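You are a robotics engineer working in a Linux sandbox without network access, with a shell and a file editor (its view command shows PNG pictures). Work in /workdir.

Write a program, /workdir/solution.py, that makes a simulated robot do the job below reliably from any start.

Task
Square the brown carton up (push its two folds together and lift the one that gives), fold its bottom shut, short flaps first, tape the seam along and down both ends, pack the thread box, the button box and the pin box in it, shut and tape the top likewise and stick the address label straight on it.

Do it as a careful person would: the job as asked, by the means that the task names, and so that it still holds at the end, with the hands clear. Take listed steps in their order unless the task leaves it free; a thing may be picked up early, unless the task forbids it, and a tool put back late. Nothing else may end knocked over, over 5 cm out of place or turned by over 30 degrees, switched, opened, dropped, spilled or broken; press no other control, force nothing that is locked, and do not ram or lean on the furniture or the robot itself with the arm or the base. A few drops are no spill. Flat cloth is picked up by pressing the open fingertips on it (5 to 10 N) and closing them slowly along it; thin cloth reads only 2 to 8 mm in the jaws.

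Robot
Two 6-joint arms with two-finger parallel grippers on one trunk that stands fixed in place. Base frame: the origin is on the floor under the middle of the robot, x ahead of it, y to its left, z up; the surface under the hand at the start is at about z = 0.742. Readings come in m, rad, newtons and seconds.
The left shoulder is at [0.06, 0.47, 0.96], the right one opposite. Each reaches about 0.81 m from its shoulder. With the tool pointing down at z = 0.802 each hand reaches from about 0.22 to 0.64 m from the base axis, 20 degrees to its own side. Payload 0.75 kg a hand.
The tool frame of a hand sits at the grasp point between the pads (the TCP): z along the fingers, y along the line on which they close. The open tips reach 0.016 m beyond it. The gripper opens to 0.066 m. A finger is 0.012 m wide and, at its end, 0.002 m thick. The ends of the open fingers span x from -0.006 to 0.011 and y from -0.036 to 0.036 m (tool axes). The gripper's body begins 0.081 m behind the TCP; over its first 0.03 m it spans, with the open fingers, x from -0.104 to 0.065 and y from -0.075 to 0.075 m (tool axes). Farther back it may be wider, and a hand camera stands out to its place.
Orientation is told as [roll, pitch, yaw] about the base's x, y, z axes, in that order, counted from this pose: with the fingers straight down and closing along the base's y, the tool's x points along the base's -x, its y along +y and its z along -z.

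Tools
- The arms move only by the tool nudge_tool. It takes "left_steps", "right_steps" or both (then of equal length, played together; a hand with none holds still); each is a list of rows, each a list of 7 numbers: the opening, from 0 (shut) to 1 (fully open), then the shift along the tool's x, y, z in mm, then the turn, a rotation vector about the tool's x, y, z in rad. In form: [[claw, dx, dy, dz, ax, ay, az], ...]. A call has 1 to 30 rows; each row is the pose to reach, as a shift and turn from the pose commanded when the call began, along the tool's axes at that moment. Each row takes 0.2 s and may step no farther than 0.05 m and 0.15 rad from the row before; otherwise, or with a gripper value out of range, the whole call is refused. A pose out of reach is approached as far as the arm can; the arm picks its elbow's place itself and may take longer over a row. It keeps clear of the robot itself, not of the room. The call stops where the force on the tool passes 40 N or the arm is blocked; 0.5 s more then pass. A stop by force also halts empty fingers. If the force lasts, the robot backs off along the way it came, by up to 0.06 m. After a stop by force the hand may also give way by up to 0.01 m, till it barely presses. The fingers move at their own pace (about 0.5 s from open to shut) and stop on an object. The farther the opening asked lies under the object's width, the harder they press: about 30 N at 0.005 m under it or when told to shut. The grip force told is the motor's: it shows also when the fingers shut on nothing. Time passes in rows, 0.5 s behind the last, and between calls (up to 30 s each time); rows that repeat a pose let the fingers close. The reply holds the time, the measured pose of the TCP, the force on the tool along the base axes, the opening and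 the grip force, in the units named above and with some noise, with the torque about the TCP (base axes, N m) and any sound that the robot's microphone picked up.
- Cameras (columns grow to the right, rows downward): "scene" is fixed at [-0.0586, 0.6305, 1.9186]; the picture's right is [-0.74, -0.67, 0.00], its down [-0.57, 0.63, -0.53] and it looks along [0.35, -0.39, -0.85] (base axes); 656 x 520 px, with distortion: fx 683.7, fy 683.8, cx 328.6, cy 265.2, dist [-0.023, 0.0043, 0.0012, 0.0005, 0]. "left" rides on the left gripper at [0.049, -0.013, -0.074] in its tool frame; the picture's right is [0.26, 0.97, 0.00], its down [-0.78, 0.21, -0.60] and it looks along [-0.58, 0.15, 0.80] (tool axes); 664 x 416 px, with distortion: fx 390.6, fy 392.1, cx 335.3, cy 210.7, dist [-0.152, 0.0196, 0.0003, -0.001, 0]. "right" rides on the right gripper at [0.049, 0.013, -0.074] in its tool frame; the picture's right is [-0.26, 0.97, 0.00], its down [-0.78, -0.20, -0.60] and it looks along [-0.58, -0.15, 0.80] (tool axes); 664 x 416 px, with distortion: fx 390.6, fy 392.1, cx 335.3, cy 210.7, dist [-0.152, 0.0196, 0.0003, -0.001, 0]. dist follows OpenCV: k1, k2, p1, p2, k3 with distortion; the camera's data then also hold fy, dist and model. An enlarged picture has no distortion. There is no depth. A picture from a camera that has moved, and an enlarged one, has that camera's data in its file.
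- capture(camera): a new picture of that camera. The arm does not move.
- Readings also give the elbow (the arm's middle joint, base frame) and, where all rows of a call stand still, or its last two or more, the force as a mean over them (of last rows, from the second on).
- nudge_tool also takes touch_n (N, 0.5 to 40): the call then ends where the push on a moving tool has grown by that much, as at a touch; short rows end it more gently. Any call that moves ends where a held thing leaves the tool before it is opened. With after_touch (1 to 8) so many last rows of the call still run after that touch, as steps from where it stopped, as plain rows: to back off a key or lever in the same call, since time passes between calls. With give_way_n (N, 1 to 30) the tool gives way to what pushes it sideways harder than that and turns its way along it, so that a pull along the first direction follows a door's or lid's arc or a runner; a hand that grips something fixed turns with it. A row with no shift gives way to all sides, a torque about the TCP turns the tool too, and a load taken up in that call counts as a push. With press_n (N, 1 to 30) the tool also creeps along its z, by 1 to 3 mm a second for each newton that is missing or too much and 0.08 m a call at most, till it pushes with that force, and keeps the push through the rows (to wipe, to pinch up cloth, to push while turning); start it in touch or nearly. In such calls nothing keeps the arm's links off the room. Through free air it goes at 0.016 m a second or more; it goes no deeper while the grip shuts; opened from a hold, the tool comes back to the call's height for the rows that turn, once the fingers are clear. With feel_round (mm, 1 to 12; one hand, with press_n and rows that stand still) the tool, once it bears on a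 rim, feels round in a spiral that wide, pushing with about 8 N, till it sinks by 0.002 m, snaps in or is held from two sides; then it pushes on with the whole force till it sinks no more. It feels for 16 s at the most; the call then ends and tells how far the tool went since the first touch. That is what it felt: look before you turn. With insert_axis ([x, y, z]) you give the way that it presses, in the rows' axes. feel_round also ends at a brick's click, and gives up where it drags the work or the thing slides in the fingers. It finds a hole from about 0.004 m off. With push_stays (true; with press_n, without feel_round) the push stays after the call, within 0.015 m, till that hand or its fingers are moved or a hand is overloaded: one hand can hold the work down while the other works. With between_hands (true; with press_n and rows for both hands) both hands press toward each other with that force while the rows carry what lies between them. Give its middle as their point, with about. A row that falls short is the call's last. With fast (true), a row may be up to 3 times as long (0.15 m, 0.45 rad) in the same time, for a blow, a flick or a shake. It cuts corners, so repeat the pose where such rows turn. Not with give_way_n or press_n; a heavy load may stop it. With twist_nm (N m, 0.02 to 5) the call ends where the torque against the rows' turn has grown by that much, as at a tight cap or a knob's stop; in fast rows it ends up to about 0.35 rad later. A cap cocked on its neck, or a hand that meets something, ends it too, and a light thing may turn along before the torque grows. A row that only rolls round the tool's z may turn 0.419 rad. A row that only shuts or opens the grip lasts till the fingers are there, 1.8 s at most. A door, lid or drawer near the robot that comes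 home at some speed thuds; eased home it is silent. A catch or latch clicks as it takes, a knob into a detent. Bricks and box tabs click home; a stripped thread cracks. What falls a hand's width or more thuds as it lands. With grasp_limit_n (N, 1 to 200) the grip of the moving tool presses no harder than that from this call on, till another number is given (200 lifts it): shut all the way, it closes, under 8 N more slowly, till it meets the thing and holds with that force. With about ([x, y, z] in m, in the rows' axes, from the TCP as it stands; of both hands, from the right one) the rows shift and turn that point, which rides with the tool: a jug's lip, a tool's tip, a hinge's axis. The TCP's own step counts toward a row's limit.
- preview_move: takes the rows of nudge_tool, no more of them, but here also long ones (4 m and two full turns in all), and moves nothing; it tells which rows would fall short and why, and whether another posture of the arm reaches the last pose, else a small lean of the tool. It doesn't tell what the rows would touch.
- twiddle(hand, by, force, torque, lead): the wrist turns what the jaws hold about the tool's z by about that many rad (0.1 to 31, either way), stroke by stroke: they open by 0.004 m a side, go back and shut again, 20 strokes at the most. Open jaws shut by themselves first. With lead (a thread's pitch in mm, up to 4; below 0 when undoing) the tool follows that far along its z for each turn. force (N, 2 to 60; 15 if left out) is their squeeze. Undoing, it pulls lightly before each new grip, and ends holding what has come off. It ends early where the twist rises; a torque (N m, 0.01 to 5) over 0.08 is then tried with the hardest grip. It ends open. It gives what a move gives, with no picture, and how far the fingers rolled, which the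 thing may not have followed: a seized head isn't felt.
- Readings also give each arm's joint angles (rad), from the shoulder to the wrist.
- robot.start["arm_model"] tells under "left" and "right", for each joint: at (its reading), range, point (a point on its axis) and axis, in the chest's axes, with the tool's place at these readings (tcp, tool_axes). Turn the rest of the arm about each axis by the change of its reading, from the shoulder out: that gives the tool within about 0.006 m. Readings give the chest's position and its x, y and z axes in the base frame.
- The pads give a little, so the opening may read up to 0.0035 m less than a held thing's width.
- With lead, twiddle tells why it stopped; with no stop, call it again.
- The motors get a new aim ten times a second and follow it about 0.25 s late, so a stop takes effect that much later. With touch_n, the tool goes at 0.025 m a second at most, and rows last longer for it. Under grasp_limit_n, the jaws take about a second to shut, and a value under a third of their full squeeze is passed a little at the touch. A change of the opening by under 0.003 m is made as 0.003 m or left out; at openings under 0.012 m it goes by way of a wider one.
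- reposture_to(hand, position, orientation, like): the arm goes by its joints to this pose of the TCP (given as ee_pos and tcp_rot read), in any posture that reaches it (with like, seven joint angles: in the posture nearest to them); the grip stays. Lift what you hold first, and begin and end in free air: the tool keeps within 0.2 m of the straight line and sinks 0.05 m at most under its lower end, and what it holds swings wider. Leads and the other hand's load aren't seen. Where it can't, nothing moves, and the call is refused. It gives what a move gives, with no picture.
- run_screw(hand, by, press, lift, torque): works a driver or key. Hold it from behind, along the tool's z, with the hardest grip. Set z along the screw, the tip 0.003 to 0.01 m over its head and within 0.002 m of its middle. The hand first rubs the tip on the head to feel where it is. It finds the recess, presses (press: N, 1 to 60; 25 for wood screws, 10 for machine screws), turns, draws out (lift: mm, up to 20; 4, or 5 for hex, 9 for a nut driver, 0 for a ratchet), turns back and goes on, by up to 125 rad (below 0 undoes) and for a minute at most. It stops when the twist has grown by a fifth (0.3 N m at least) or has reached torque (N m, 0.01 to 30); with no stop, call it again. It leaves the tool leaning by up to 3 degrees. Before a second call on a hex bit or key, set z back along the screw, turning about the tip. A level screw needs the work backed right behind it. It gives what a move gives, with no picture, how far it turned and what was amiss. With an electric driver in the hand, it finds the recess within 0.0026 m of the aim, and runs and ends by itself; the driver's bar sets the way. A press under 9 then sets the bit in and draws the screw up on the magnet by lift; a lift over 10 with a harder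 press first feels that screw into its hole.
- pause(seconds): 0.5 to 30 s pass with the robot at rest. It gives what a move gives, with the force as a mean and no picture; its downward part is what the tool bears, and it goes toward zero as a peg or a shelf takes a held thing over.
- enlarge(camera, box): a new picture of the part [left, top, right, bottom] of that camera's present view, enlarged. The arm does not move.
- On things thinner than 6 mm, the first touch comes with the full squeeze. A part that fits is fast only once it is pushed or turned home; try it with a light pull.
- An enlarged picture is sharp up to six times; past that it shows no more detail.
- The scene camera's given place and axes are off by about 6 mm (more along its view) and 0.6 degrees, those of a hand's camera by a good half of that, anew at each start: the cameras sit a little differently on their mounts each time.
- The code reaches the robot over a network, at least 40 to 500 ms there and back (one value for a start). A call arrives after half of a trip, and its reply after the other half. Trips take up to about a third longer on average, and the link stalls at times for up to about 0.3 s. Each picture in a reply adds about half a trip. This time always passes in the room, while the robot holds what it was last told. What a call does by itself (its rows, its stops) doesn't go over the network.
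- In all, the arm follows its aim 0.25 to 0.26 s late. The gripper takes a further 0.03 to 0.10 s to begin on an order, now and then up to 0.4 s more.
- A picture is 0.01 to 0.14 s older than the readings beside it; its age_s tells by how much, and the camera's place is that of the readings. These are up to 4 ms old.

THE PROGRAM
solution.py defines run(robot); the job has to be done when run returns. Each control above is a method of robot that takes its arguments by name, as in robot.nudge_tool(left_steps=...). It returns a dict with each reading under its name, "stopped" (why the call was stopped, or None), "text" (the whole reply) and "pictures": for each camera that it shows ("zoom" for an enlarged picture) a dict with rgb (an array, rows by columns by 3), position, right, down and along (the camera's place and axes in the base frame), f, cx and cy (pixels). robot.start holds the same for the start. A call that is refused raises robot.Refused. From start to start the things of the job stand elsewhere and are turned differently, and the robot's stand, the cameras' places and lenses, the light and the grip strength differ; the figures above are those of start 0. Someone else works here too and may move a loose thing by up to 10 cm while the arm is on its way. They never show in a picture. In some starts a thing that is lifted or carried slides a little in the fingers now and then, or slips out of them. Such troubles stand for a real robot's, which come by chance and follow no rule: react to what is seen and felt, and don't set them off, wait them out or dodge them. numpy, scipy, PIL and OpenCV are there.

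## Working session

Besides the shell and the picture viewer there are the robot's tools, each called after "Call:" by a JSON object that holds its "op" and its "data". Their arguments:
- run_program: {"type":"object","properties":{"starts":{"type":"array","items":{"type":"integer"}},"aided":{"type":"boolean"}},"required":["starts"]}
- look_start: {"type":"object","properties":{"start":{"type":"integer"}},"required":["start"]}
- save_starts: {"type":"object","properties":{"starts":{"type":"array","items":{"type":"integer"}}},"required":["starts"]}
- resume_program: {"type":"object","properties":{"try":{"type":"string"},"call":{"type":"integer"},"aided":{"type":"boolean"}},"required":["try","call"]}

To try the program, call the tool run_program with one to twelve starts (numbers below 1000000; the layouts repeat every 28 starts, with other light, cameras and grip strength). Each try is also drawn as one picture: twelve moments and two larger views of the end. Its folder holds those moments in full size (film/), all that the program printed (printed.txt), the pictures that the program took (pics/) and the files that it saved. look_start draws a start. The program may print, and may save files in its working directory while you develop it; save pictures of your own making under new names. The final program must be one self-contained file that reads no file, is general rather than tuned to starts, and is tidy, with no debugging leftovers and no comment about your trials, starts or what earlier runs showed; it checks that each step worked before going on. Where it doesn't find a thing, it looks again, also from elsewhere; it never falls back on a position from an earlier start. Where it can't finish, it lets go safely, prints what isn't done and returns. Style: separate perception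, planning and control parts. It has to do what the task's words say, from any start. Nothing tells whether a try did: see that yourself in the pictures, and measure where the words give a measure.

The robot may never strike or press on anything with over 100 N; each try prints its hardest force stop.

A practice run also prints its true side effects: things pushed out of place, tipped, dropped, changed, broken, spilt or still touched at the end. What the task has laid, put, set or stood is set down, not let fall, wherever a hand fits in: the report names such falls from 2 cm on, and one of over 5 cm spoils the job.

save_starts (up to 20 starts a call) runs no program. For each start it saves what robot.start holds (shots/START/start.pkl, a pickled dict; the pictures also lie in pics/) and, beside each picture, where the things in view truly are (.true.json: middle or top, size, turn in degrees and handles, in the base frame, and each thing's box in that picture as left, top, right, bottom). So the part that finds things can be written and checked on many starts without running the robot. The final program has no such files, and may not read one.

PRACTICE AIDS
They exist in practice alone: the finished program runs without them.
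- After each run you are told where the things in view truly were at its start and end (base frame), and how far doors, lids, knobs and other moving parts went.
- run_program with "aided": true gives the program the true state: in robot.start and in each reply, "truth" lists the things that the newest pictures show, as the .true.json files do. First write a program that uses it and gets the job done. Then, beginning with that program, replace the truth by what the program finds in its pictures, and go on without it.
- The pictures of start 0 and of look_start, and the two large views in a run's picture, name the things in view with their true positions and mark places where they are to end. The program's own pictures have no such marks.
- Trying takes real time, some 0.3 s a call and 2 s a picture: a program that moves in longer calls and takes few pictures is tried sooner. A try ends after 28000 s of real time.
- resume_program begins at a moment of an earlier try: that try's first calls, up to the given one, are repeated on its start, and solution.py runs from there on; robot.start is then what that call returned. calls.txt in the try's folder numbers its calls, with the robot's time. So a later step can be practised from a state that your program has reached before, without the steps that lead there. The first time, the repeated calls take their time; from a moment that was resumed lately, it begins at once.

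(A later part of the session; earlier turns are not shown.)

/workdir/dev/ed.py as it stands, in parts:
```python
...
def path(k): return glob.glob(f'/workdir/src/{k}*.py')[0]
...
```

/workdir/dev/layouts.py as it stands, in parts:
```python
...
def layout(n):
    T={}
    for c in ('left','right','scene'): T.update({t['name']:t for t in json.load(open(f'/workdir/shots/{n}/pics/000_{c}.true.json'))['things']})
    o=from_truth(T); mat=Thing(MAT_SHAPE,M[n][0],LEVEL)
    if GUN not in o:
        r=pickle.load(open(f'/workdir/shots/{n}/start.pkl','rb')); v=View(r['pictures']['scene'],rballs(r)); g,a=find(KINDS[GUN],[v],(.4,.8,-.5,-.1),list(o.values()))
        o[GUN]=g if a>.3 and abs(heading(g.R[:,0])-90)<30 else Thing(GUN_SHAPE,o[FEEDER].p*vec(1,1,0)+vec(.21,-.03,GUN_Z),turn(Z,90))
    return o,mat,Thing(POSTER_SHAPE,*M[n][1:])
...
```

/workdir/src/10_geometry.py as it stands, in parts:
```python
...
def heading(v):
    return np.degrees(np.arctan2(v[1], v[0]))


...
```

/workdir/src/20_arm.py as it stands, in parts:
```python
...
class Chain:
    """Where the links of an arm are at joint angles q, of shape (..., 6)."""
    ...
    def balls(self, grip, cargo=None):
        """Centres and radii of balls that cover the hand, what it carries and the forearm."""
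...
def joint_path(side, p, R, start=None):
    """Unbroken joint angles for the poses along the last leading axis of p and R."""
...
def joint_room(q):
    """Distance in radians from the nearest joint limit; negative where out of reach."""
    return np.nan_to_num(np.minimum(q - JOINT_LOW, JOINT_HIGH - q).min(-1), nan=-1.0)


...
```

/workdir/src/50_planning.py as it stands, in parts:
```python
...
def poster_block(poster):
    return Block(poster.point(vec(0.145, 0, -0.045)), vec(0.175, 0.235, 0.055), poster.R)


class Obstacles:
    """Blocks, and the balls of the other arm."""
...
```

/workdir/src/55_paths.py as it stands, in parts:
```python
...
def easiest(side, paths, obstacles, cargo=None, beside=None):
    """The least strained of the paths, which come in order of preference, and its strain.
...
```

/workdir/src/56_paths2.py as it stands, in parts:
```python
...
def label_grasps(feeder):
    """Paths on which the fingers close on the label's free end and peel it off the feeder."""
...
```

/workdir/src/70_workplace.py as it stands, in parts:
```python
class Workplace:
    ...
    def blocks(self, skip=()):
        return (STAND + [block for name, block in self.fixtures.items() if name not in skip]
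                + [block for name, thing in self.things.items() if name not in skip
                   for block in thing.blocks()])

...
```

View /workdir/view/a.png

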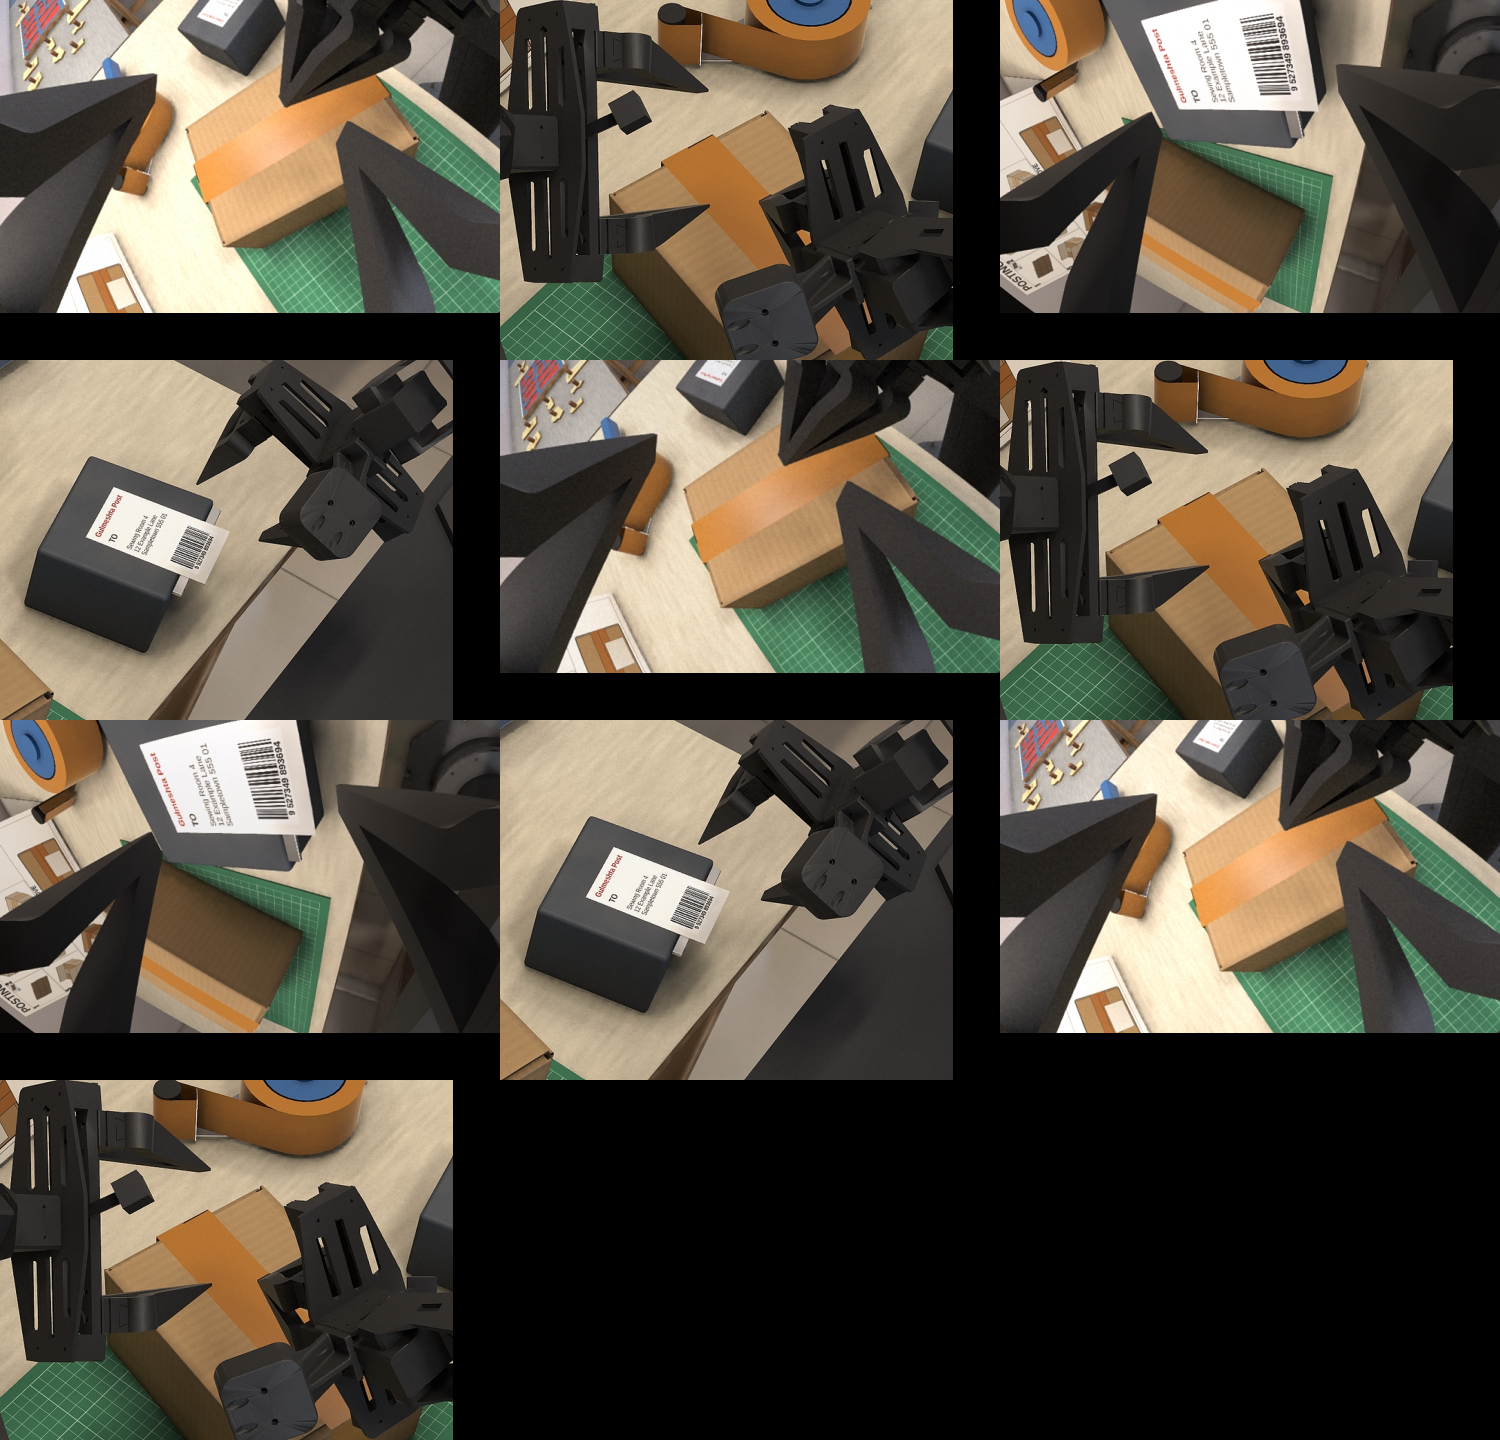

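```bash
cd /workdir && cat src/50_planning.py | head -230; grep -n "def strain" -A45 src/55_paths.py
```

```text
# ======================================================================================
# Planning: free ways and places to look from
# ======================================================================================

TABLE = Block(vec(0.7, 0, TABLE_Z - 0.2), vec(0.5, 1.2, 0.2))
STAND = [Block(vec(-0.022, 0, 0.633), vec(0.2, 0.7, 0.2))] + [
    Block(vec(0.06, y, z), half) for y in (-0.47, 0.47)
    for z, half in ((0.91, vec(0.06, 0.06, 0.08)), (0.84, vec(0.1, 0.1, 0.012)))]
CLUTTER = Block(vec(0.7, 0, TABLE_Z), vec(0.5, 0.7, 0.08))


def backdrop(x):
    """Where the leaning poster may be as long as it is only known to stand beyond x."""
    axes = turn(Y, 28)
    return Block(vec(x, 0.1, TABLE_Z) + axes @ vec(0.2, 0, 0.15), vec(0.2, 0.33, 0.17), axes)


def poster_block(poster):
    return Block(poster.point(vec(0.145, 0, -0.045)), vec(0.175, 0.235, 0.055), poster.R)


class Obstacles:
    """Blocks, and the balls of the other arm."""

    def __init__(self, blocks, balls=None):
        self.centres, self.halves, self.axes = (np.array(column) for column in zip(*blocks))
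        self.blocks, self.balls = blocks, balls

    def plus(self, blocks):
        return Obstacles(self.blocks + blocks, self.balls)

    def gap(self, centres, radii):
        """The least distance from each set of balls, of shape (..., balls, 3)."""
        local = centres @ np.hstack(self.axes) - np.einsum("bi,bij->bj", self.centres,
                                                           self.axes).ravel()
        beyond = np.abs(local.reshape(*centres.shape[:-1], -1, 3)) - self.halves
        outside = np.maximum(beyond, 0)
        gaps = (np.sqrt(dot(outside, outside)) + np.minimum(beyond.max(-1), 0)).min(-1)
        gap = (gaps - radii).min(-1)
        if self.balls is not None:
            gap = np.minimum(gap, gap_between((centres, radii), self.balls))
        return np.nan_to_num(gap, nan=-1.0)


def gap_between(a, b):
    squares = (dot(a[0], a[0])[..., None] + dot(b[0], b[0])[..., None, :]
               - 2 * a[0] @ np.swapaxes(b[0], -1, -2))
    return (np.sqrt(np.maximum(squares, 0)) - a[1][:, None] - b[1]).min((-1, -2))


def blocked_share(eyes, targets, balls):
    """The share of the targets that the balls hide from each eye."""
    rays = targets - eyes[..., None, :]
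    centres = balls[0] - eyes[..., None, :]
    along = unit(rays) @ np.swapaxes(centres, -1, -2)
    aside = dot(centres, centres)[..., None, :] - along ** 2
    return ((aside < balls[1] ** 2) & (along > 0) & (along < norm(rays)[..., None])).any(-1).mean(-1)


def around(point, radius):
    return point + radius * np.array([ZERO, X, -X, Y, -Y, 0.6 * Z, 0.5 * (X + Y), 0.5 * (X - Y),
                                      -0.5 * (X + Y), 0.5 * (Y - X)])


def plan_route(hand, goal, obstacles, room=0.025):
    """Goals that take the hand from where it is to the goal, round the obstacles."""
    side, start = hand.side, hand.aimed_q
    end = posture(side, goal.p, goal.R)
    if joint_room(end) < 0:
        raise Trouble(f"the {side} hand cannot reach {goal.p.round(3)}")
    grip = hand.aim.grip if goal.grip is None else goal.grip

    def gaps(q):
        return obstacles.gap(*Chain(side, q).balls(max(grip, hand.aim.grip), hand.cargo))

    at_start, at_end = gaps(np.array([start, end])) - 0.002

    def free(a, b):
        q = np.linspace(a, b, int(joint_distance(a, b) / 0.012) + 2)
        need = np.minimum(at_start + 0.15 * joint_distance(q, start),
                          at_end + 0.15 * joint_distance(q, end))
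        if hand.upright is not None and (Chain(side, q).R @ hand.upright)[:, 2].min() < -0.25:
            return False
        return (gaps(q) >= np.minimum(need, room)).all()

    corners = [start, end] if free(start, end) else search_way(start, end, free)
    if corners is None:
        raise Trouble(f"the {side} hand finds no free way to {goal.p.round(3)}")
    q = np.vstack([np.linspace(a, b, int(max(joint_distance(a, b) / 0.03,
                                             np.abs(a - b).max() / 0.12)) + 2)[1:]
                   for a, b in zip(corners, corners[1:])])
    chain = Chain(side, q)
    return [Goal(p, R, grip, ZERO) for p, R in zip(chain.p, chain.R)]


def search_way(start, end, free):
    """Grows a tree from either end until they meet, then cuts the corners of the way."""
    random = np.random.default_rng(0)
    low, high = JOINT_LOW + 0.08, JOINT_HIGH - 0.06
    low[2], low[4] = 0.3, 0.2
    trees = [[[start]], [[end]]]
    for attempt in range(2500):
        mine, theirs = trees[attempt % 2], trees[1 - attempt % 2]
        q = start + (end - start) * random.random()
        q = np.clip(q + random.normal(size=6) * (0.06 + attempt / 4000) / JOINT_WEIGHT, low, high)
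        branch = mine[joint_distance(np.array([b[-1] for b in mine]), q).argmin()]
        q = branch[-1] + (q - branch[-1]) * min(1, 0.12 / joint_distance(q, branch[-1]))
        if not free(branch[-1], q):
            continue
        mine.append(branch + [q])
        facing = theirs[joint_distance(np.array([b[-1] for b in theirs]), q).argmin()]
        if free(q, facing[-1]):
            way = (mine[-1] + facing[::-1])[::-1 if attempt % 2 else 1]
            break
    else:
        return None
    for attempt in range(40):
        i, j = np.sort(random.integers(0, len(way) - 1, 2))
        a = way[i] + (way[i + 1] - way[i]) * random.random() * (attempt % 2)
        b = way[j + 1] + (way[j] - way[j + 1]) * random.random() * (attempt % 2)
        if i < j and free(a, b):
            way = way[:i + 1] + [a, b] * (attempt % 2) + way[j + 1:]
    return way


def easy(q):
    """Whether postures are well within the joints' limits and away from a straight wrist."""
    return (joint_room(q) > 0.12) & (q[..., 2] > 0.4) & (q[..., 4] > 0.3)


def camera_postures(hand, targets, directions, distances, obstacles, random):
    """Free postures in which the hand's camera sees a target over the fingertips."""
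    x = unit(np.cross(directions, random.normal(size=directions.shape)))
    camera = np.stack([x, np.cross(directions, x), directions], -1) @ turn(X, -5)
    R = camera @ CAMERA_AXES[hand.side].T
    eyes = targets - distances[:, None] * directions
    q = posture(hand.side, eyes - R @ CAMERA_PLACE[hand.side], R)
    usable = np.flatnonzero(easy(q))
    if len(usable):
        usable = usable[obstacles.gap(*Chain(hand.side, q[usable]).balls(1.0, hand.cargo)) > 0.03]
    if not len(usable):
        raise Trouble(f"the {hand.side} camera has no place to look from")
    return q[usable], eyes[usable], usable


def posture_goal(side, q, grip=None):
    chain = Chain(side, q)
    return Goal(chain.p, chain.R, grip)


def plan_look(hand, targets, direction, distance, obstacles, scene_eye):
    """A goal from which the hand's camera sees the targets, roughly along a direction."""
    random = np.random.default_rng(0)
    directions = unit(unit(direction) + random.normal(size=(1500, 3)) * 0.3)
    factors = random.uniform(0.8, 1.4, len(directions))
    q, eyes, used = camera_postures(hand, targets.mean(0), directions, distance * factors,
                                    obstacles, random)
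    cost = (joint_distance(q, hand.aimed_q) + 1.2 * norm(directions[used] - unit(direction))
            + 0.7 * np.abs(factors[used] - 1) + blocked_share(eyes, targets, obstacles.balls)
            + 0.6 * blocked_share(scene_eye, targets, Chain(hand.side, q).silhouette(1.0)))
    return posture_goal(hand.side, q[cost.argmin()], 1.0 if hand.cargo is None else None)


def plan_rest(hand, targets, obstacles, scene_eye):
    """A goal to the side of the work from which the arm hides little of the targets."""
    sign = 1 if hand.side == LEFT else -1
    poses = [(SHOULDER[hand.side] + out * bearing(sign * angle) + up * Z, aimed(sign * angle, tilt))
             for angle in (0, 15, 30, 45, 60) for out, up, tilt in ((0.24, 0.04, 10), (0.33, 0.1, 30))]
    q = posture(hand.side, *map(np.array, zip(*poses)))
    chain = Chain(hand.side, q)
    cost = (blocked_share(scene_eye, targets, chain.silhouette(1.0)) + 0.02 * np.abs(q[:, 0])
            + 9 * ~easy(q) + 9 * (obstacles.gap(*chain.balls(1.0, hand.cargo)) < 0.03))
    return posture_goal(hand.side, q[cost.argmin()])


def plan_calibration(hand, mat, obstacles, count, seed):
    """Goals from which the camera sees the mat in postures that tell the arm's errors apart."""
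    random = np.random.default_rng(seed)
    directions = unit(random.normal(size=(1200, 3)) * vec(0.45, 0.45, 0) - Z)
    targets = mat.p + random.normal(size=directions.shape) * vec(0.02, 0.03, 0)
    q = camera_postures(hand, targets, directions, random.uniform(0.27, 0.4, len(targets)),
                        obstacles, random)[0]
    chain = Chain(hand.side, q)
    levers = np.stack([chain.torques(mat.p, force) for force in LEVEL], 1)
    turns = np.stack([chain.torques(mat.p + a, b) - chain.torques(mat.p, b)
                      for a, b in ((X, Y), (Y, Z), (Z, X))], 1)
    mount = np.concatenate([chain.R, np.zeros_like(chain.R)], 1)
    shift = np.broadcast_to(np.eye(6)[:, [0, 1, 3]], mount.shape)
    slopes = np.concatenate([np.concatenate([levers, 0.2 * turns], 1), 0.2 * mount, shift], 2)
    gains = np.swapaxes(slopes, 1, 2) @ slopes
    known, chosen = 1e-3 * np.eye(12), []
    for _ in range(count):
        merit = np.linalg.slogdet(known + gains)[1]
        merit[chosen] = -np.inf
        chosen.append(merit.argmax())
        known = known + gains[chosen[-1]]
    goals, here = [], hand.aimed_q
    while chosen:
        here = q[chosen.pop(joint_distance(q[chosen], here).argmin())]
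        goals.append(posture_goal(hand.side, here, 1.0))
    return goals
5:def strain(paths, obstacles, cargo=None):
6-    """0 for paths that are easy and clear when played together, 1 or more if they are not safe."""
7-    margins, balls = [], []
8-    for side, path in paths.items():
9-        q = joint_path(side, np.array([goal.p for goal in path]),
10-                       np.array([goal.R for goal in path]))
11-        if np.isnan(q).any():
12-            return 20.0
13-        balls.append(Chain(side, q).balls(max(goal.grip for goal in path), cargo))
14-        margins += [joint_room(q).min() / 0.15, (q[:, 2].min() - 0.4) / 0.25,
15-                    (np.abs(q[:, 4]).min() - 0.08) / 0.22, obstacles.gap(*balls[-1]).min() / 0.02]
16-    if len(balls) == 2:
17-        margins.append((gap_between(*balls).min() + 0.004) / 0.015)
18-    return min(20.0, (np.maximum(1 - np.array(margins), 0) ** 2).sum())
19-
20-
21-def both(pairs):
22-    """Turns a list of goals for both hands into a path for each hand."""
23-    return {side: [pair[side] for pair in pairs] for side in SIDES}
24-
25-
26-def easiest(side, paths, obstacles, cargo=None, beside=None):
27-    """The least strained of the paths, which come in order of preference, and its strain.
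28-
29-    beside is the path that the other hand follows at the same time.
30-    """
31-    best, least, other = None, np.inf, {OTHER[side]: beside} if beside else {}
32-    for rank, path in enumerate(paths):
33-        if 0.02 * rank >= least:
34-            break
35-        cost = strain({side: path, **other}, obstacles, cargo) + 0.02 * rank
36-        if cost < least:
37-            best, least = path, cost
38-    return best, least
39-
40-
41-def footprint(thing, height=0.01):
42-    """Small balls along the outline of a thing's solids on the table."""
43-    points = thing.edge_points(slice(None, None, 3))
44-    points = points[points[:, 2] < TABLE_Z + 0.08]
45-    return np.c_[points[:, :2], np.full(len(points), TABLE_Z + height)], np.zeros(len(points))
46-
47-
48-def glide(a, b, share):
49-    """The thing a on its way to the place of b, turning about its middle."""
50-    middle = a.R.T @ (a.edge_points(slice(None)).mean(0) - a.p)
```

```bash
cd /workdir && cat src/20_arm.py; cat dev/layouts.py
```

```text
# ======================================================================================
# Model of the arms
# ======================================================================================

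SIDES = LEFT, RIGHT = "left", "right"
OTHER = {LEFT: RIGHT, RIGHT: LEFT}
SHOULDER = {LEFT: vec(0.06, 0.47, 0.96), RIGHT: vec(0.06, -0.47, 0.96)}
UPPER_ARM, FOREARM, HAND_LENGTH, UPPER_ARM_BEND = 0.3058, 0.3, 0.2, 0.196
JOINT_LOW = vec(-1.9, -1.815, 0.1, -3.05, -1.83, -3.05)
JOINT_HIGH = vec(1.9, 1.2217, 3.1, 3.05, 2.199, 3.05)
JOINT_WEIGHT = vec(0.5, 0.5, 0.4, 0.2, 0.25, 0.12)
JOINT_STIFFNESS = vec(75, 330, 400, 75, 165, 25)
JOINT_FRICTION = vec(0.003, 0.0037, 0.0037, 0.004, 0.004, 0.004)
JOINT_DRAG = vec(0.15, 0.5, 0.4, 0.1, 0.15, 0.1)
NEUTRAL = vec(0, 0, 1.5, 0, 1, 0)
TIP = 0.016
JAW = 0.066
CAMERA_PLACE = {LEFT: vec(0.049, -0.013, -0.074), RIGHT: vec(0.049, 0.013, -0.074)}
CAMERA_AXES = {LEFT: axes_from(vec(-0.58, 0.15, 0.8), vec(-0.78, 0.21, -0.6)),
               RIGHT: axes_from(vec(-0.58, -0.15, 0.8), vec(-0.78, -0.2, -0.6))}


class Chain:
    """Where the links of an arm are at joint angles q, of shape (..., 6)."""

    def __init__(self, side, q):
        self.side = side
        self.base = about(2, q[..., 0])
        self.fore = self.base @ about(1, q[..., 1] + q[..., 2])
        self.rolled = self.fore @ about(2, q[..., 3])
        self.R = self.rolled @ about(1, q[..., 4]) @ about(2, q[..., 5])
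        upper = self.base @ about(1, q[..., 1] + UPPER_ARM_BEND)
        self.elbow = SHOULDER[side] + UPPER_ARM * upper[..., 2]
        self.wrist = self.elbow + FOREARM * self.fore[..., 2]
        self.p = self.wrist + HAND_LENGTH * self.R[..., 2]
        self.shoulder = np.broadcast_to(SHOULDER[side], self.p.shape)

    def torques(self, point, force):
        """Joint torques that a force at a point of the hand amounts to."""
        axes = (self.base[..., 2], self.base[..., 1], self.base[..., 1], self.fore[..., 2],
                self.rolled[..., 1], self.R[..., 2])
        pivots = (self.shoulder, self.shoulder, self.elbow, self.wrist, self.wrist, self.wrist)
        return np.stack([dot(a, np.cross(point - o, force)) for a, o in zip(axes, pivots)], -1)

    def weight_torques(self, load, load_centre):
        masses = ((0.79, self.shoulder + 0.69 * (self.elbow - self.shoulder), 2),
                  (0.73, self.elbow + 0.62 * (self.wrist - self.elbow), 4),
                  (0.705, self.wrist + self.R @ vec(-0.008, 0, 0.1), 6),
                  (load, self.p + self.R @ load_centre, 6))
        return sum(self.torques(centre, -9.81 * mass * Z) * (np.arange(6) < joints)
                   for mass, centre, joints in masses)

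    def balls(self, grip, cargo=None):
        """Centres and radii of balls that cover the hand, what it carries and the forearm."""
        hand = hand_balls(self.side, grip)
        if cargo is not None:
            hand = np.vstack([hand, cargo])
        along = np.linspace(0, 0.85, 7)[:, None]
        forearm = self.elbow[..., None, :] + along * (self.wrist - self.elbow)[..., None, :]
        centres = self.p[..., None, :] + hand[:, :3] @ np.swapaxes(self.R, -1, -2)
        return np.concatenate([centres, forearm], -2), np.r_[hand[:, 3], np.full(7, 0.036)]

    def silhouette(self, grip):
        """Balls that cover the whole arm, for telling where it may show in a picture."""
        centres, radii = self.balls(grip)
        along = np.linspace(0, 1, 6)[:, None]
        foot = (self.shoulder - 0.08 * Z)[..., None, :]
        upper = foot + along * (self.elbow[..., None, :] - foot)
        return np.concatenate([centres, upper], -2), np.r_[radii, np.linspace(0.1, 0.055, 6)]


def hand_balls(side, grip):
    finger = ((0.003, 0.001, 0.011, 0.006), (0.002, 0.003, -0.002, 0.01),
              (0.002, 0.005, -0.018, 0.014), (0.001, 0.008, -0.038, 0.02),
              (0.0, 0.008, -0.06, 0.024))
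    return np.array(
        [(x, sign * (JAW / 2 * grip + y), z, r) for sign in (-1, 1) for x, y, z, r in finger]
        + [(x, y, -0.093, 0.019) for x in (-0.016, 0.017) for y in np.linspace(-0.062, 0.062, 5)]
        + [(0.05, CAMERA_PLACE[side][1], -0.082, 0.019), (-0.096, 0, -0.116, 0.031),
           (-0.056, 0, -0.11, 0.025)]
        + [(0, 0, z, 0.042) for z in (-0.135, -0.168, -0.2)])


def posture(side, p, R):
    """Joint angles for tool poses, with the wrist bent forward; NaN where out of reach."""
    wrist = p - HAND_LENGTH * R[..., 2] - SHOULDER[side]
    azimuth = np.arctan2(wrist[..., 1], wrist[..., 0])
    out, up, span = norm(wrist[..., :2]), wrist[..., 2], norm(wrist)
    cosine = (UPPER_ARM ** 2 + span ** 2 - FOREARM ** 2) / (2 * UPPER_ARM * span)
    upper = np.arctan2(out, up) - np.arccos(np.where(np.abs(cosine) < 1, cosine, np.nan))
    fore = np.arctan2(out - UPPER_ARM * np.sin(upper), up - UPPER_ARM * np.cos(upper))
    M = np.swapaxes(about(2, azimuth) @ about(1, fore), -1, -2) @ R
    elbow = (fore - upper) % (2 * np.pi)
    return np.stack([azimuth, upper - UPPER_ARM_BEND, elbow + UPPER_ARM_BEND,
                     np.arctan2(M[..., 1, 2], M[..., 0, 2]),
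                     np.arccos(np.clip(M[..., 2, 2], -1, 1)),
                     np.arctan2(M[..., 2, 1], -M[..., 2, 0])], -1)


def nearest_form(q, near):
    """Of the joint angles that give the same tool pose as q, those nearest to near."""
    flipped = q * vec(1, 1, 1, 1, -1, 1) + vec(0, 0, 0, np.pi, 0, np.pi)
    a, b = wrap(q - near, 2 * np.pi), wrap(flipped - near, 2 * np.pi)
    return near + np.where((np.abs(b).sum(-1) < np.abs(a).sum(-1))[..., None], b, a)


def joint_path(side, p, R, start=None):
    """Unbroken joint angles for the poses along the last leading axis of p and R."""
    q = posture(side, p, R)
    previous = q[..., 0, :] if start is None else start
    for i in range(q.shape[-2]):
        previous = q[..., i, :] = nearest_form(q[..., i, :], previous)
    return q


def joint_room(q):
    """Distance in radians from the nearest joint limit; negative where out of reach."""
    return np.nan_to_num(np.minimum(q - JOINT_LOW, JOINT_HIGH - q).min(-1), nan=-1.0)


def joint_distance(a, b):
    return norm((a - b) * JOINT_WEIGHT)


def tips_at(point, R, grip=None, push=None):
    return Goal(point - TIP * R[:, 2], R, grip, push)


def within_reach(side, point, R, offset=TIP * Z, reach=0.583):
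    """Leans R about the tool point at offset, which lies at point, until the arm reaches."""
    for _ in range(60):
        back = -R @ (offset + HAND_LENGTH * Z)
        wrist = point + back - SHOULDER[side]
        if norm(wrist) <= reach:
            break
        R = rot(0.015 * unit(np.cross(wrist, back))) @ R
    return R
import sys; sys.path.insert(0,'/workdir/dev')
from vis import *
M=pickle.load(open('/workdir/dev/mats.pkl','rb'))
def from_truth(T):
    o={}
    if 'brown carton' in T: t=T['brown carton']; o[CARTON]=lying_carton(*t['centre'][:2],t['yaw'])
    for k in BOX_SIZES:
        if k in T: o[k]=Thing(BOX_SHAPES[k],vec(*T[k]['centre']),turn(Z,T[k]['yaw']))
    if 'address label' in T: t=T['address label']; o[FEEDER]=Thing(FEEDER_SHAPE,vec(*t['centre'][:2],LABEL_Z),turn(Z,t['yaw']+90))
    if 'blue tape gun' in T: t=T['blue tape gun']; R=turn(Z,t['yaw']); o[GUN]=Thing(GUN_SHAPE,vec(*t['centre'])+R@vec(.037,.0075,0),R)
    return o
def layout(n):
    T={}
    for c in ('left','right','scene'): T.update({t['name']:t for t in json.load(open(f'/workdir/shots/{n}/pics/000_{c}.true.json'))['things']})
    o=from_truth(T); mat=Thing(MAT_SHAPE,M[n][0],LEVEL)
    if GUN not in o:
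        r=pickle.load(open(f'/workdir/shots/{n}/start.pkl','rb')); v=View(r['pictures']['scene'],rballs(r)); g,a=find(KINDS[GUN],[v],(.4,.8,-.5,-.1),list(o.values()))
        o[GUN]=g if a>.3 and abs(heading(g.R[:,0])-90)<30 else Thing(GUN_SHAPE,o[FEEDER].p*vec(1,1,0)+vec(.21,-.03,GUN_Z),turn(Z,90))
    return o,mat,Thing(POSTER_SHAPE,*M[n][1:])
def fixed_blocks(o,poster): return STAND+[poster_block(poster)]+o[GUN].blocks()+o[FEEDER].blocks()
```

```bash
cd /workdir && cat > /tmp/lg.py <<'E'
import sys; sys.path.insert(0,'/workdir/dev')
from layouts import *
def margins(side,path,obs):
    q=joint_path(side,np.array([g.p for g in path]),np.array([g.R for g in path]))
    b=Chain(side,q).balls(1.0)
    return np.round([joint_room(q).min(),q[:,2].min(),np.abs(q[:,4]).min(),obs.gap(*b).min()*1000],2)
for n in range(28):
    o,mat,poster=layout(n); f=o[FEEDER]; obs=Obstacles([TABLE]+STAND+[poster_block(poster)]+o[GUN].blocks())
    P=list(label_grasps(f)); best,c=easiest(RIGHT,P,obs)
    print(n,f.p[:2].round(3),round(heading(f.R[:,0])),'tilt',(45,40,34,28)[[p is best for p in P].index(True)],round(c,2),[margins(RIGHT,p,obs).tolist() for p in P[:3]])
E
python3 /tmp/lg.py
```

```text
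0 [ 0.343 -0.24 ] 0 tilt 34 0.04 [[0.61, 2.3, 0.71, -0.83], [0.63, 2.25, 0.64, 9.96], [0.67, 2.19, 0.56, 23.08]]
1 [ 0.345 -0.204] -13 tilt 34 0.04 [[0.65, 2.07, 0.89, 0.35], [0.69, 2.04, 0.83, 10.91], [0.75, 1.99, 0.77, 23.93]]
2 [ 0.318 -0.278] -20 tilt 34 0.05 [[0.64, 2.29, 0.91, -3.27], [0.68, 2.26, 0.84, 7.15], [0.69, 2.22, 0.77, 17.85]]
3 [ 0.32 -0.25] 1 tilt 28 0.06 [[0.54, 2.37, 0.73, -3.27], [0.56, 2.33, 0.65, 6.37], [0.59, 2.27, 0.57, 13.97]]
4 [ 0.385 -0.329] 4 tilt 45 0.0 [[0.39, 2.45, 0.41, 33.75], [0.44, 2.39, 0.38, 40.72], [0.49, 2.31, 0.31, 51.19]]
5 [ 0.35  -0.284] 20 tilt 40 0.1 [[0.32, 2.5, 0.28, 6.46], [0.37, 2.44, 0.26, 15.93], [0.43, 2.36, 0.22, 28.4]]
6 [ 0.343 -0.19 ] 0 tilt 34 0.04 [[0.66, 2.14, 0.76, -0.83], [0.7, 2.1, 0.69, 9.96], [0.76, 2.04, 0.63, 23.08]]
7 [ 0.455 -0.252] 21 tilt 28 0.18 [[0.42, 2.16, 0.15, 48.99], [0.68, 2.09, 0.15, 51.48], [0.8, 2.0, 0.12, 54.63]]
8 [ 0.406 -0.274] 7 tilt 45 0.0 [[0.56, 2.3, 0.44, 48.99], [0.6, 2.24, 0.41, 51.48], [0.66, 2.16, 0.34, 54.63]]
9 [ 0.343 -0.24 ] 0 tilt 34 0.04 [[0.61, 2.3, 0.71, -0.83], [0.63, 2.25, 0.64, 9.96], [0.67, 2.19, 0.56, 23.08]]
10 [ 0.306 -0.234] 2 tilt 28 0.18 [[0.57, 2.35, 0.76, -11.37], [0.58, 2.31, 0.68, -4.75], [0.61, 2.25, 0.6, 4.01]]
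11 [ 0.317 -0.251] -24 tilt 34 0.04 [[0.61, 2.17, 0.98, -3.27], [0.66, 2.15, 0.92, 7.15], [0.72, 2.12, 0.85, 19.2]]
12 [ 0.311 -0.326] 3 tilt 28 0.1 [[0.26, 2.59, 0.63, -6.95], [0.29, 2.54, 0.57, -1.05], [0.33, 2.47, 0.46, 7.29]]
13 [ 0.338 -0.191] -27 tilt 34 0.04 [[0.62, 1.89, 1.09, 1.64], [0.66, 1.88, 1.03, 11.84], [0.71, 1.85, 0.97, 24.58]]
14 [ 0.307 -0.17 ] 1 tilt 28 0.16 [[0.53, 2.14, 0.82, -10.59], [0.57, 2.1, 0.75, -4.11], [0.63, 2.05, 0.69, 4.58]]
15 [ 0.354 -0.325] -8 tilt 34 0.04 [[0.44, 2.45, 0.7, 5.85], [0.47, 2.4, 0.61, 15.53], [0.51, 2.33, 0.52, 28.19]]
16 [ 0.347 -0.192] -6 tilt 34 0.04 [[0.65, 2.09, 0.82, 0.89], [0.7, 2.05, 0.76, 11.4], [0.75, 2.0, 0.7, 24.43]]
17 [ 0.323 -0.18 ] -16 tilt 34 0.04 [[0.57, 1.99, 0.98, -3.27], [0.61, 1.96, 0.93, 7.15], [0.66, 1.93, 0.87, 19.2]]
18 [ 0.31  -0.282] 12 tilt 28 0.08 [[0.31, 2.54, 0.56, -5.67], [0.34, 2.49, 0.51, 0.03], [0.39, 2.42, 0.41, 8.19]]
19 [ 0.319 -0.225] -19 tilt 34 0.05 [[0.59, 2.12, 0.96, -3.27], [0.63, 2.1, 0.9, 7.15], [0.69, 2.07, 0.83, 18.14]]
20 [ 0.329 -0.238] -29 tilt 34 0.04 [[0.64, 2.06, 1.04, -2.02], [0.68, 2.04, 0.98, 8.76], [0.74, 2.02, 0.91, 21.64]]
21 [ 0.408 -0.269] 15 tilt 45 0.0 [[0.53, 2.32, 0.3, 48.99], [0.57, 2.25, 0.28, 51.48], [0.64, 2.17, 0.23, 54.63]]
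22 [ 0.331 -0.282] -14 tilt 34 0.04 [[0.61, 2.33, 0.83, -3.27], [0.62, 2.29, 0.76, 7.16], [0.64, 2.25, 0.68, 19.65]]
23 [ 0.343 -0.29 ] 0 tilt 34 0.04 [[0.45, 2.44, 0.66, -0.83], [0.48, 2.38, 0.58, 9.96], [0.52, 2.32, 0.49, 23.08]]
24 [ 0.414 -0.248] 4 tilt 45 0.0 [[0.68, 2.2, 0.53, 48.99], [0.71, 2.14, 0.47, 51.48], [0.77, 2.06, 0.41, 54.63]]
25 [ 0.366 -0.318] 16 tilt 45 0.1 [[0.3, 2.52, 0.23, 18.21], [0.35, 2.45, 0.22, 26.26], [0.41, 2.37, 0.18, 37.73]]
26 [ 0.322 -0.307] -12 tilt 34 0.05 [[0.49, 2.43, 0.8, -3.27], [0.51, 2.39, 0.72, 7.15], [0.53, 2.34, 0.64, 17.61]]
27 [ 0.357 -0.252] 9 tilt 40 0.03 [[0.5, 2.37, 0.54, 8.46], [0.54, 2.31, 0.5, 17.74], [0.59, 2.24, 0.41, 30.17]]
```

```bash
cd /workdir && cat src/82_square.py src/70_workplace.py; sed -n 386,400p runs/094_start25/calls.txt
```

```text
def take_box(place, name, along, tilts):
    """Grips a box with the left hand and lifts it off the table."""
    arms = place.arms
    for _ in range(6):
        size = box_extent(name, place.things[name])
        path, _ = easiest(LEFT, box_grasps(place.things[name], size, along, tilts),
                          Obstacles(place.blocks(("table", "mat", name))))
        place.travel(LEFT, path[0])
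        path = last_look(place, name, [place.view(LEFT), place.close_view(path[1].p, 0.12)], path)
        if not path:
            continue
        above, goal = path
        arms.move({LEFT: goal.by(0.03 * Z)})
        arms.settle(LEFT)
        arms.move({LEFT: goal}, step=0.01)
        arms.grip(LEFT, 0.0, hold=6, grasp_limit_n=12)
        arms[LEFT].hold(name, place.things.pop(name), box_balls(name))
        try:
            arms.move({LEFT: goal.by(0.018 * Z, grip=0.0)}, step=0.008)
        except Stopped:
            pass
        if abs(arms[LEFT].opening - size[1]) < 0.005:
            return
        arms.move({LEFT: goal._replace(grip=0.0)}, step=0.008)
        place.put_down(LEFT)
        arms.move({LEFT: [goal, goal, above]}, step=0.015)
    raise Trouble(f"the {name} could not be picked up")


def set_box_down(place, keep_clear):
    """Sets the box in the left hand down on the table, away from the given balls."""
    arms, hand = place.arms, place.arms[LEFT]
    name = hand.holding
    goal = plan_parking(hand, keep_clear, Obstacles(place.blocks(("table", "mat"))),
                        place.things["mat"])
    place.travel(LEFT, goal.by(0.018 * Z), room=0.004)
    arms.move({LEFT: goal.by(0.001 * Z)}, step=0.008)
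    arms.grip(LEFT, 1.0)
    place.put_down(LEFT)
    arms.shift(LEFT, 0.07 * Z)
    locate(place, name, [place.view(LEFT), place.close_view(goal.p, 0.12)])


def carton_views(place, radius=0.25):
    carton = place.things[CARTON]
    return [place.close_view(carton.edge_points(slice(None)).mean(0), radius)] + [place.view(side) for side in SIDES]


def slide_flat(place, target):
    """Presses on the flat carton with both hands and slides it toward the target."""
    arms, carton = place.arms, place.things[CARTON]
    paths, end = plan_slide(carton, target, place.fixed(boxes=True), 6)
    for side in SIDES:
        place.rest(side, around(carton.p, 0.2))
    for side, path in paths.items():
        place.travel(side, path[0].by(0.05 * Z, push=ZERO))
    if has_moved(place, CARTON, carton_views(place), 0.01):
        return
    arms.move({side: [path[0].by(0.012 * Z, push=ZERO), path[0]] for side, path in paths.items()}, step=0.012)
    arms.move(paths, step=0.012, hold=2)
    arms.move({side: [path[-1].by(push=ZERO), path[-1].by(0.08 * Z, push=ZERO)] for side, path in paths.items()})
    for side in SIDES:
        place.rest(side, around(carton.p, 0.2))
    place.things[CARTON] = end
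    locate(place, CARTON, carton_views(place))


def lay_out(place):
    """Makes room, and slides the flat carton to where both hands can get at its folds."""
    mat = place.things["mat"]
    for _ in range(14):
        carton = place.things[CARTON]
        target = plan_flat_place(carton, place.fixed(), mat)
        costs = [flat_place_cost(spot, place.fixed(), mat) for spot in (carton, target)]
        print("lay out", carton.p.round(3), heading(carton.u), target.p.round(3), heading(target.u), costs)
        if costs[0] < costs[1] + 0.25:
            target = carton
        needed = room_needed(carton, target)
        in_the_way = [name for name in BOX_SIZES if name in place.things
                      and Obstacles(place.things[name].blocks()).gap(*needed) < 0.008]
        if place.arms[LEFT].holding:
            set_box_down(place, needed)
        elif in_the_way:
            name = max(in_the_way, key=lambda name: place.things[name].p[1])
            take_box(place, name, 0.0, (0, 10, 20))
            set_box_down(place, needed)
        elif target is carton:
            return
        else:
            slide_flat(place, target)
    raise Trouble("the flat carton could not be slid to a place with room to square it up")


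def track(place, views, loose=(), guesses=()):
    """Follows the opened carton in the views; tells whether they leave no doubt of it."""
    carton, fit = track_carton([place.things[CARTON], *guesses], views, place.others(CARTON), loose)
    print("track", carton.centre.round(3), round(heading(carton.u)), carton.joints[:5].round(), round(float(fit), 2))
    if fit > 0.35:
        place.things[CARTON] = carton
    return fit > 0.35


def spot_carton(place, guesses=()):
    """Finds the opened carton anywhere in the scene camera's view, before the hands move."""
    carton, fit = search_carton([place.things[CARTON], *guesses], place.view("scene"),
                                place.others(CARTON))
    print("spot", carton.centre.round(3), round(heading(carton.u)), carton.R[2, 2].round(1), round(float(fit), 2))
    if fit > 0.3:
        place.things[CARTON] = carton


def inspect(place, loose=(), guesses=()):
    """Looks at the opened carton with the scene camera and each free hand; gives the views."""
    for ahead, aside in ((0.35, 0.5), (0.8, 0.15), (0.0, 0.9)):
        centre = place.things[CARTON].centre
        views = [place.look(side, centre, 0.15, vec(ahead, sign * aside, -1), 0.34)
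                 for side, sign in zip(SIDES, (-1, 1)) if not place.arms[side].holding]
        views.insert(0, place.close_view(centre, 0.26))
        if track(place, views, loose, guesses):
            return views
        spot_carton(place, guesses)
    raise Trouble("the carton does not look as it should")


def carton_has_moved(place, tolerance=0.004):
    """A last look, with the hands in their places, at whether the carton is where it was."""
    before = place.things[CARTON]
    if not track(place, carton_views(place, 0.26)):
        inspect(place)
        return True
    return apart(before, place.things[CARTON]) > tolerance


def feel_for_folds(place, rises):
    """Sets the shut tips against the folds of the flat carton, so high above the mat."""
    arms, carton = place.arms, place.things[CARTON]
    spots = {side: beside_fold(side, carton, place.things["mat"]) for side in SIDES}
    arms.move({side: goal.by(0.011 * Z) for side, (goal, _) in spots.items()})
    arms.settle(*SIDES)
    folds, heights = at_folds(carton, 2, 0, 0, 24, -0.002), {}
    for side, (goal, ground) in spots.items():
        touch = arms.feel(side, -Z)
        if touch is None or abs(touch[2] - goal.p[2]) > 0.006:
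            raise Trouble("a hand did not come down on the table beside its fold")
        heights[side] = touch[2] + MAT_Z - ground + rises[side]
        arms.move({side: Goal(vec(*goal.p[:2], heights[side] + 0.002))})
    arms.move({side: Goal(vec(*folds[side].p[:2], heights[side])) for side in SIDES}, step=0.003)
    for side in SIDES:
        arms.level(side, heights[side])


def prise_open(place, rises):
    """Pushes the folds of the flat carton together and lifts the one that gives.

    The push grows until the folds come nearer; gives how much stiffer than usual they are.
    """
    arms, carton = place.arms, place.things[CARTON]
    feel_for_folds(place, rises)
    left, right, u = arms[LEFT].aim, arms[RIGHT].aim, carton.u
    stages = [{LEFT: left.by(push=squeeze * u), RIGHT: right.by(lift * Z, push=-squeeze * u)}
              for squeeze, lift in PRISING]
    arms.move(both(stages[:1]), hold=1)
    span = norm(arms[RIGHT].tips - arms[LEFT].tips)
    if abs(span - LENGTH - WIDTH) < 0.012:
        arms.move(both(stages[1:]), step=0.002)
        for squeeze in np.arange(PRISING[-1][0], min(hardest_squeeze(carton), 24), 2):
            goals = at_folds(carton, OPENING[0][0], 0, squeeze, OPENING[0][3])
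            goals[LEFT] = left.by(push=goals[LEFT].push)
            arms.move(goals, step=0.003, hold=2)
            closer = span - norm(arms[RIGHT].tips - arms[LEFT].tips)
            print("prise", squeeze, round(span, 4), round(closer, 4))
            if closer > 0.025:
                break
            if closer > 0.0058:
                return (squeeze / PRISING[-1][0]) ** 0.7
    arms.move(both([stages[0], {LEFT: left, RIGHT: right}]), step=0.006)
    raise Trouble("the fold did not give")


def square_up(place, rises):
    """Opens the carton past square, so that it springs back to square."""
    arms, carton = place.arms, place.things[CARTON]
    flat = carton.corner_angle < 12
    stages = [stage for stage in OPENING[1:] + OVERFOLDING if stage[0] > carton.corner_angle]
    tilt = 24 if flat else stages[0][3]
    ready = at_folds(carton, carton.corner_angle, 0, 0, tilt, 0.007 if flat else 0.02)
    place.take_places({side: goal.by(0.05 * Z) for side, goal in ready.items()})
    if has_moved(place, CARTON, carton_views(place)) if flat else carton_has_moved(place):
        return
    if flat:
        place.stiffness = prise_open(place, rises)
    else:
        arms.move(both([ready, at_folds(carton, carton.corner_angle, 0, 3, tilt)]), step=0.008)
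    arms.move(both([at_folds(carton, corner, lift, place.stiffness * squeeze, tilt)
                    for corner, lift, squeeze, tilt in stages]), step=0.008)
    arms.wait(10)
    arms.move(both([at_folds(carton, *stage) for stage in LAYING_BACK]), step=0.008)
    away = at_folds(carton, *AWAY)
    arms.move({side: [goal.by(0.01 * Z), goal.by(0.06 * Z)] for side, goal in away.items()},
              step=0.015)
    place.things[CARTON] = carton.with_joints(0, 88)
    inspect(place, loose=(0,))


def closing_place(place, top):
    return plan_closing_place(place.fixed(boxes=True), place.fixed(without=GUN),
                              place.things["mat"], top)


def stand_up(place):
    """Takes the lying carton by its upper wall and stands it on its top flaps."""
    arms, hand, carton = place.arms, place.arms[LEFT], place.things[CARTON]
    target, path, _ = plan_standing_up(carton, closing_place(place, False),
                                       place.fixed(boxes=True), place.things["mat"])
    entry, carrying = path[:len(STANDING_ENTRY)], path[len(STANDING_ENTRY):]
    place.rest(RIGHT, around(target.top, 0.15))
    place.travel(LEFT, entry[0])
    if carton_has_moved(place, 0.006):
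        return
    arms.settle(LEFT)
    arms.move({LEFT: entry[1:]}, step=0.015)
    arms.grip(LEFT, 0.0, grasp_limit_n=200)
    standing, place.carton_before = target.with_joints(0, carton.corner_angle), [carton]
    place.things[CARTON] = standing.at(standing.p + target.centre - standing.centre)
    arms.move({LEFT: carrying[:-1]}, step=0.02, restarts=1)
    if hand.pose[0][2] - hand.aim.p[2] < 0.008:
        arms.settle(LEFT)
    arms.lower(LEFT, carrying[-1])
    arms.grip(LEFT, 0.4)
    p, R = carrying[-1][:2]
    arms.move({LEFT: [Goal(point, within_reach(LEFT, point, turn(target.v, -lean) @ R, ZERO))
                      for point, lean in ((p + max(0.04, hand.aim.p[2] - p[2]) * Z, 14),
                                          (p + 0.11 * Z, 28))]})
    spot_carton(place, [carton])
    inspect(place, loose=(0,), guesses=[carton])
    place.carton_before = []
class Workplace:
    """The arms, the cameras and what is known of the things on the table."""

    def __init__(self, robot):
        self.arms = Arms(robot)
        self.scene = {k: v for k, v in robot.start["pictures"]["scene"].items()}
        self.scene_eye = camera_pose(self.scene)[0]
        self.calibration = None
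        self.things = {}
        self.gun_lift = self.gun_home = self.gun_heading = self.closing_spot = None
        self.stiffness = 1.0
        self.tumbled, self.carton_before = set(), []
        self.fixtures = {"table": TABLE, "clutter": CLUTTER, "poster": backdrop(0.56)}

    def blocks(self, skip=()):
        return (STAND + [block for name, block in self.fixtures.items() if name not in skip]
                + [block for name, thing in self.things.items() if name not in skip
                   for block in thing.blocks()])

    def others(self, name):
        return [thing for other, thing in self.things.items() if other != name]

    def fixed(self, without=None, boxes=False):
        """What the hands must keep clear of wherever they work, the table aside."""
        return Obstacles(self.blocks(("table", "mat", CARTON, LABEL, without, *(() if boxes else BOX_SIZES))))

    def put_down(self, side):
        hand = self.arms[side]
        self.things[hand.holding] = hand.held.carried(HOME, hand.pose)
        hand.let_go()

    def obstacles(self, side, skip=()):
        other = self.arms[OTHER[side]]
        return Obstacles(self.blocks(skip),
                         Chain(other.side, other.q).balls(other.aim.grip, other.cargo))

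    def travel(self, side, goal, skip=(), room=0.025):
        self.arms.get_in_step(side)
        route = plan_route(self.arms[side], goal, self.obstacles(side, skip), room)
        self.arms.move({side: route}, step=0.04, spin=0.14)

    def withdraw(self, side):
        """Eases a hand off whatever it touches or pinches, and backs it away."""
        hand = self.arms[side]
        p, R = hand.pose
        grip = 0.0 if hand.holding else min(1.0, hand.opening / JAW + 0.2)
        steps = [p - 0.03 * R[:, 2] + 0.015 * Z, p - 0.05 * R[:, 2] + 0.04 * Z]
        for goal in [Goal(p, R, grip, ZERO)] + [
                Goal(point, within_reach(side, point, R, ZERO)) for point in steps]:
            try:
                self.arms.move({side: goal}, step=0.01, hold=1)
            except Trouble:
                pass

    def take_places(self, goals):
        """Takes hands to their goals, after moving an arm aside that is in the way of one."""
        for side, goal in goals.items():
            mine = Chain(side, posture(side, goal.p, goal.R)).balls(1.0, self.arms[side].cargo)
            if gap_between(mine, self.obstacles(side).balls) < 0.03:
                self.rest(OTHER[side], around(goal.p, 0.1))
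        for side, goal in goals.items():
            self.travel(side, goal)

    def rest(self, side, targets):
        self.travel(side, plan_rest(self.arms[side], targets, self.obstacles(side), self.scene_eye))

    def shoot(self, camera, box=None):
        if box is None:
            picture = self.arms.call("capture", camera=camera)["pictures"][camera]
        else:
            picture = self.arms.call("enlarge", camera=camera, box=box)["pictures"]["zoom"]
        centres, radii = zip(*(Chain(side, self.arms[side].q).silhouette(
            self.arms[side].opening / JAW) for side in SIDES))
        q = None if camera == "scene" else self.arms[camera].read_q
        return Shot(camera, picture, q, (np.vstack(centres), np.concatenate(radii)))

    def shoot_closely(self, point, radius):
        """An enlarged picture of the scene camera round a point, or the whole if that is off it."""
        position, axes = camera_pose(self.scene)
        x, y, depth = (point - position) @ axes
        centre = self.scene["f"] * vec(x, y) / depth + (self.scene["cx"], self.scene["cy"])
        half = max(self.scene["f"] * radius / depth, 45) * vec(1.2, 1)
        size = self.scene["rgb"].shape[1::-1]
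        low, high = np.clip(centre - half, 0, size), np.clip(centre + half, 0, size)
        if (high - low).min() < 40:
            return self.shoot("scene")
        return self.shoot("scene", [int(v) for v in (*low, *high)])

    def view(self, camera):
        return self.calibration.view(self.shoot(camera))

    def close_view(self, point, radius):
        return self.calibration.view(self.shoot_closely(point, radius))

    def look(self, side, point, radius, direction, distance=0.27):
        """Takes the hand's camera to a place from which it sees round a point; gives its view."""
        self.travel(side, plan_look(self.arms[side], around(point, radius), direction, distance,
                                    self.obstacles(side), self.scene_eye))
        return self.view(side)
386 772.0 s nudge_tool
387 772.8 s nudge_tool
388 773.6 s nudge_tool
389 774.8 s nudge_tool
390 778.4 s nudge_tool
391 779.5 s nudge_tool
392 781.6 s nudge_tool
393 782.6 s nudge_tool
394 784.4 s nudge_tool
395 786.2 s nudge_tool
396 787.2 s nudge_tool
397 789.0 s nudge_tool
398 790.8 s nudge_tool
399 795.2 s nudge_tool
400 795.2 s capture
```

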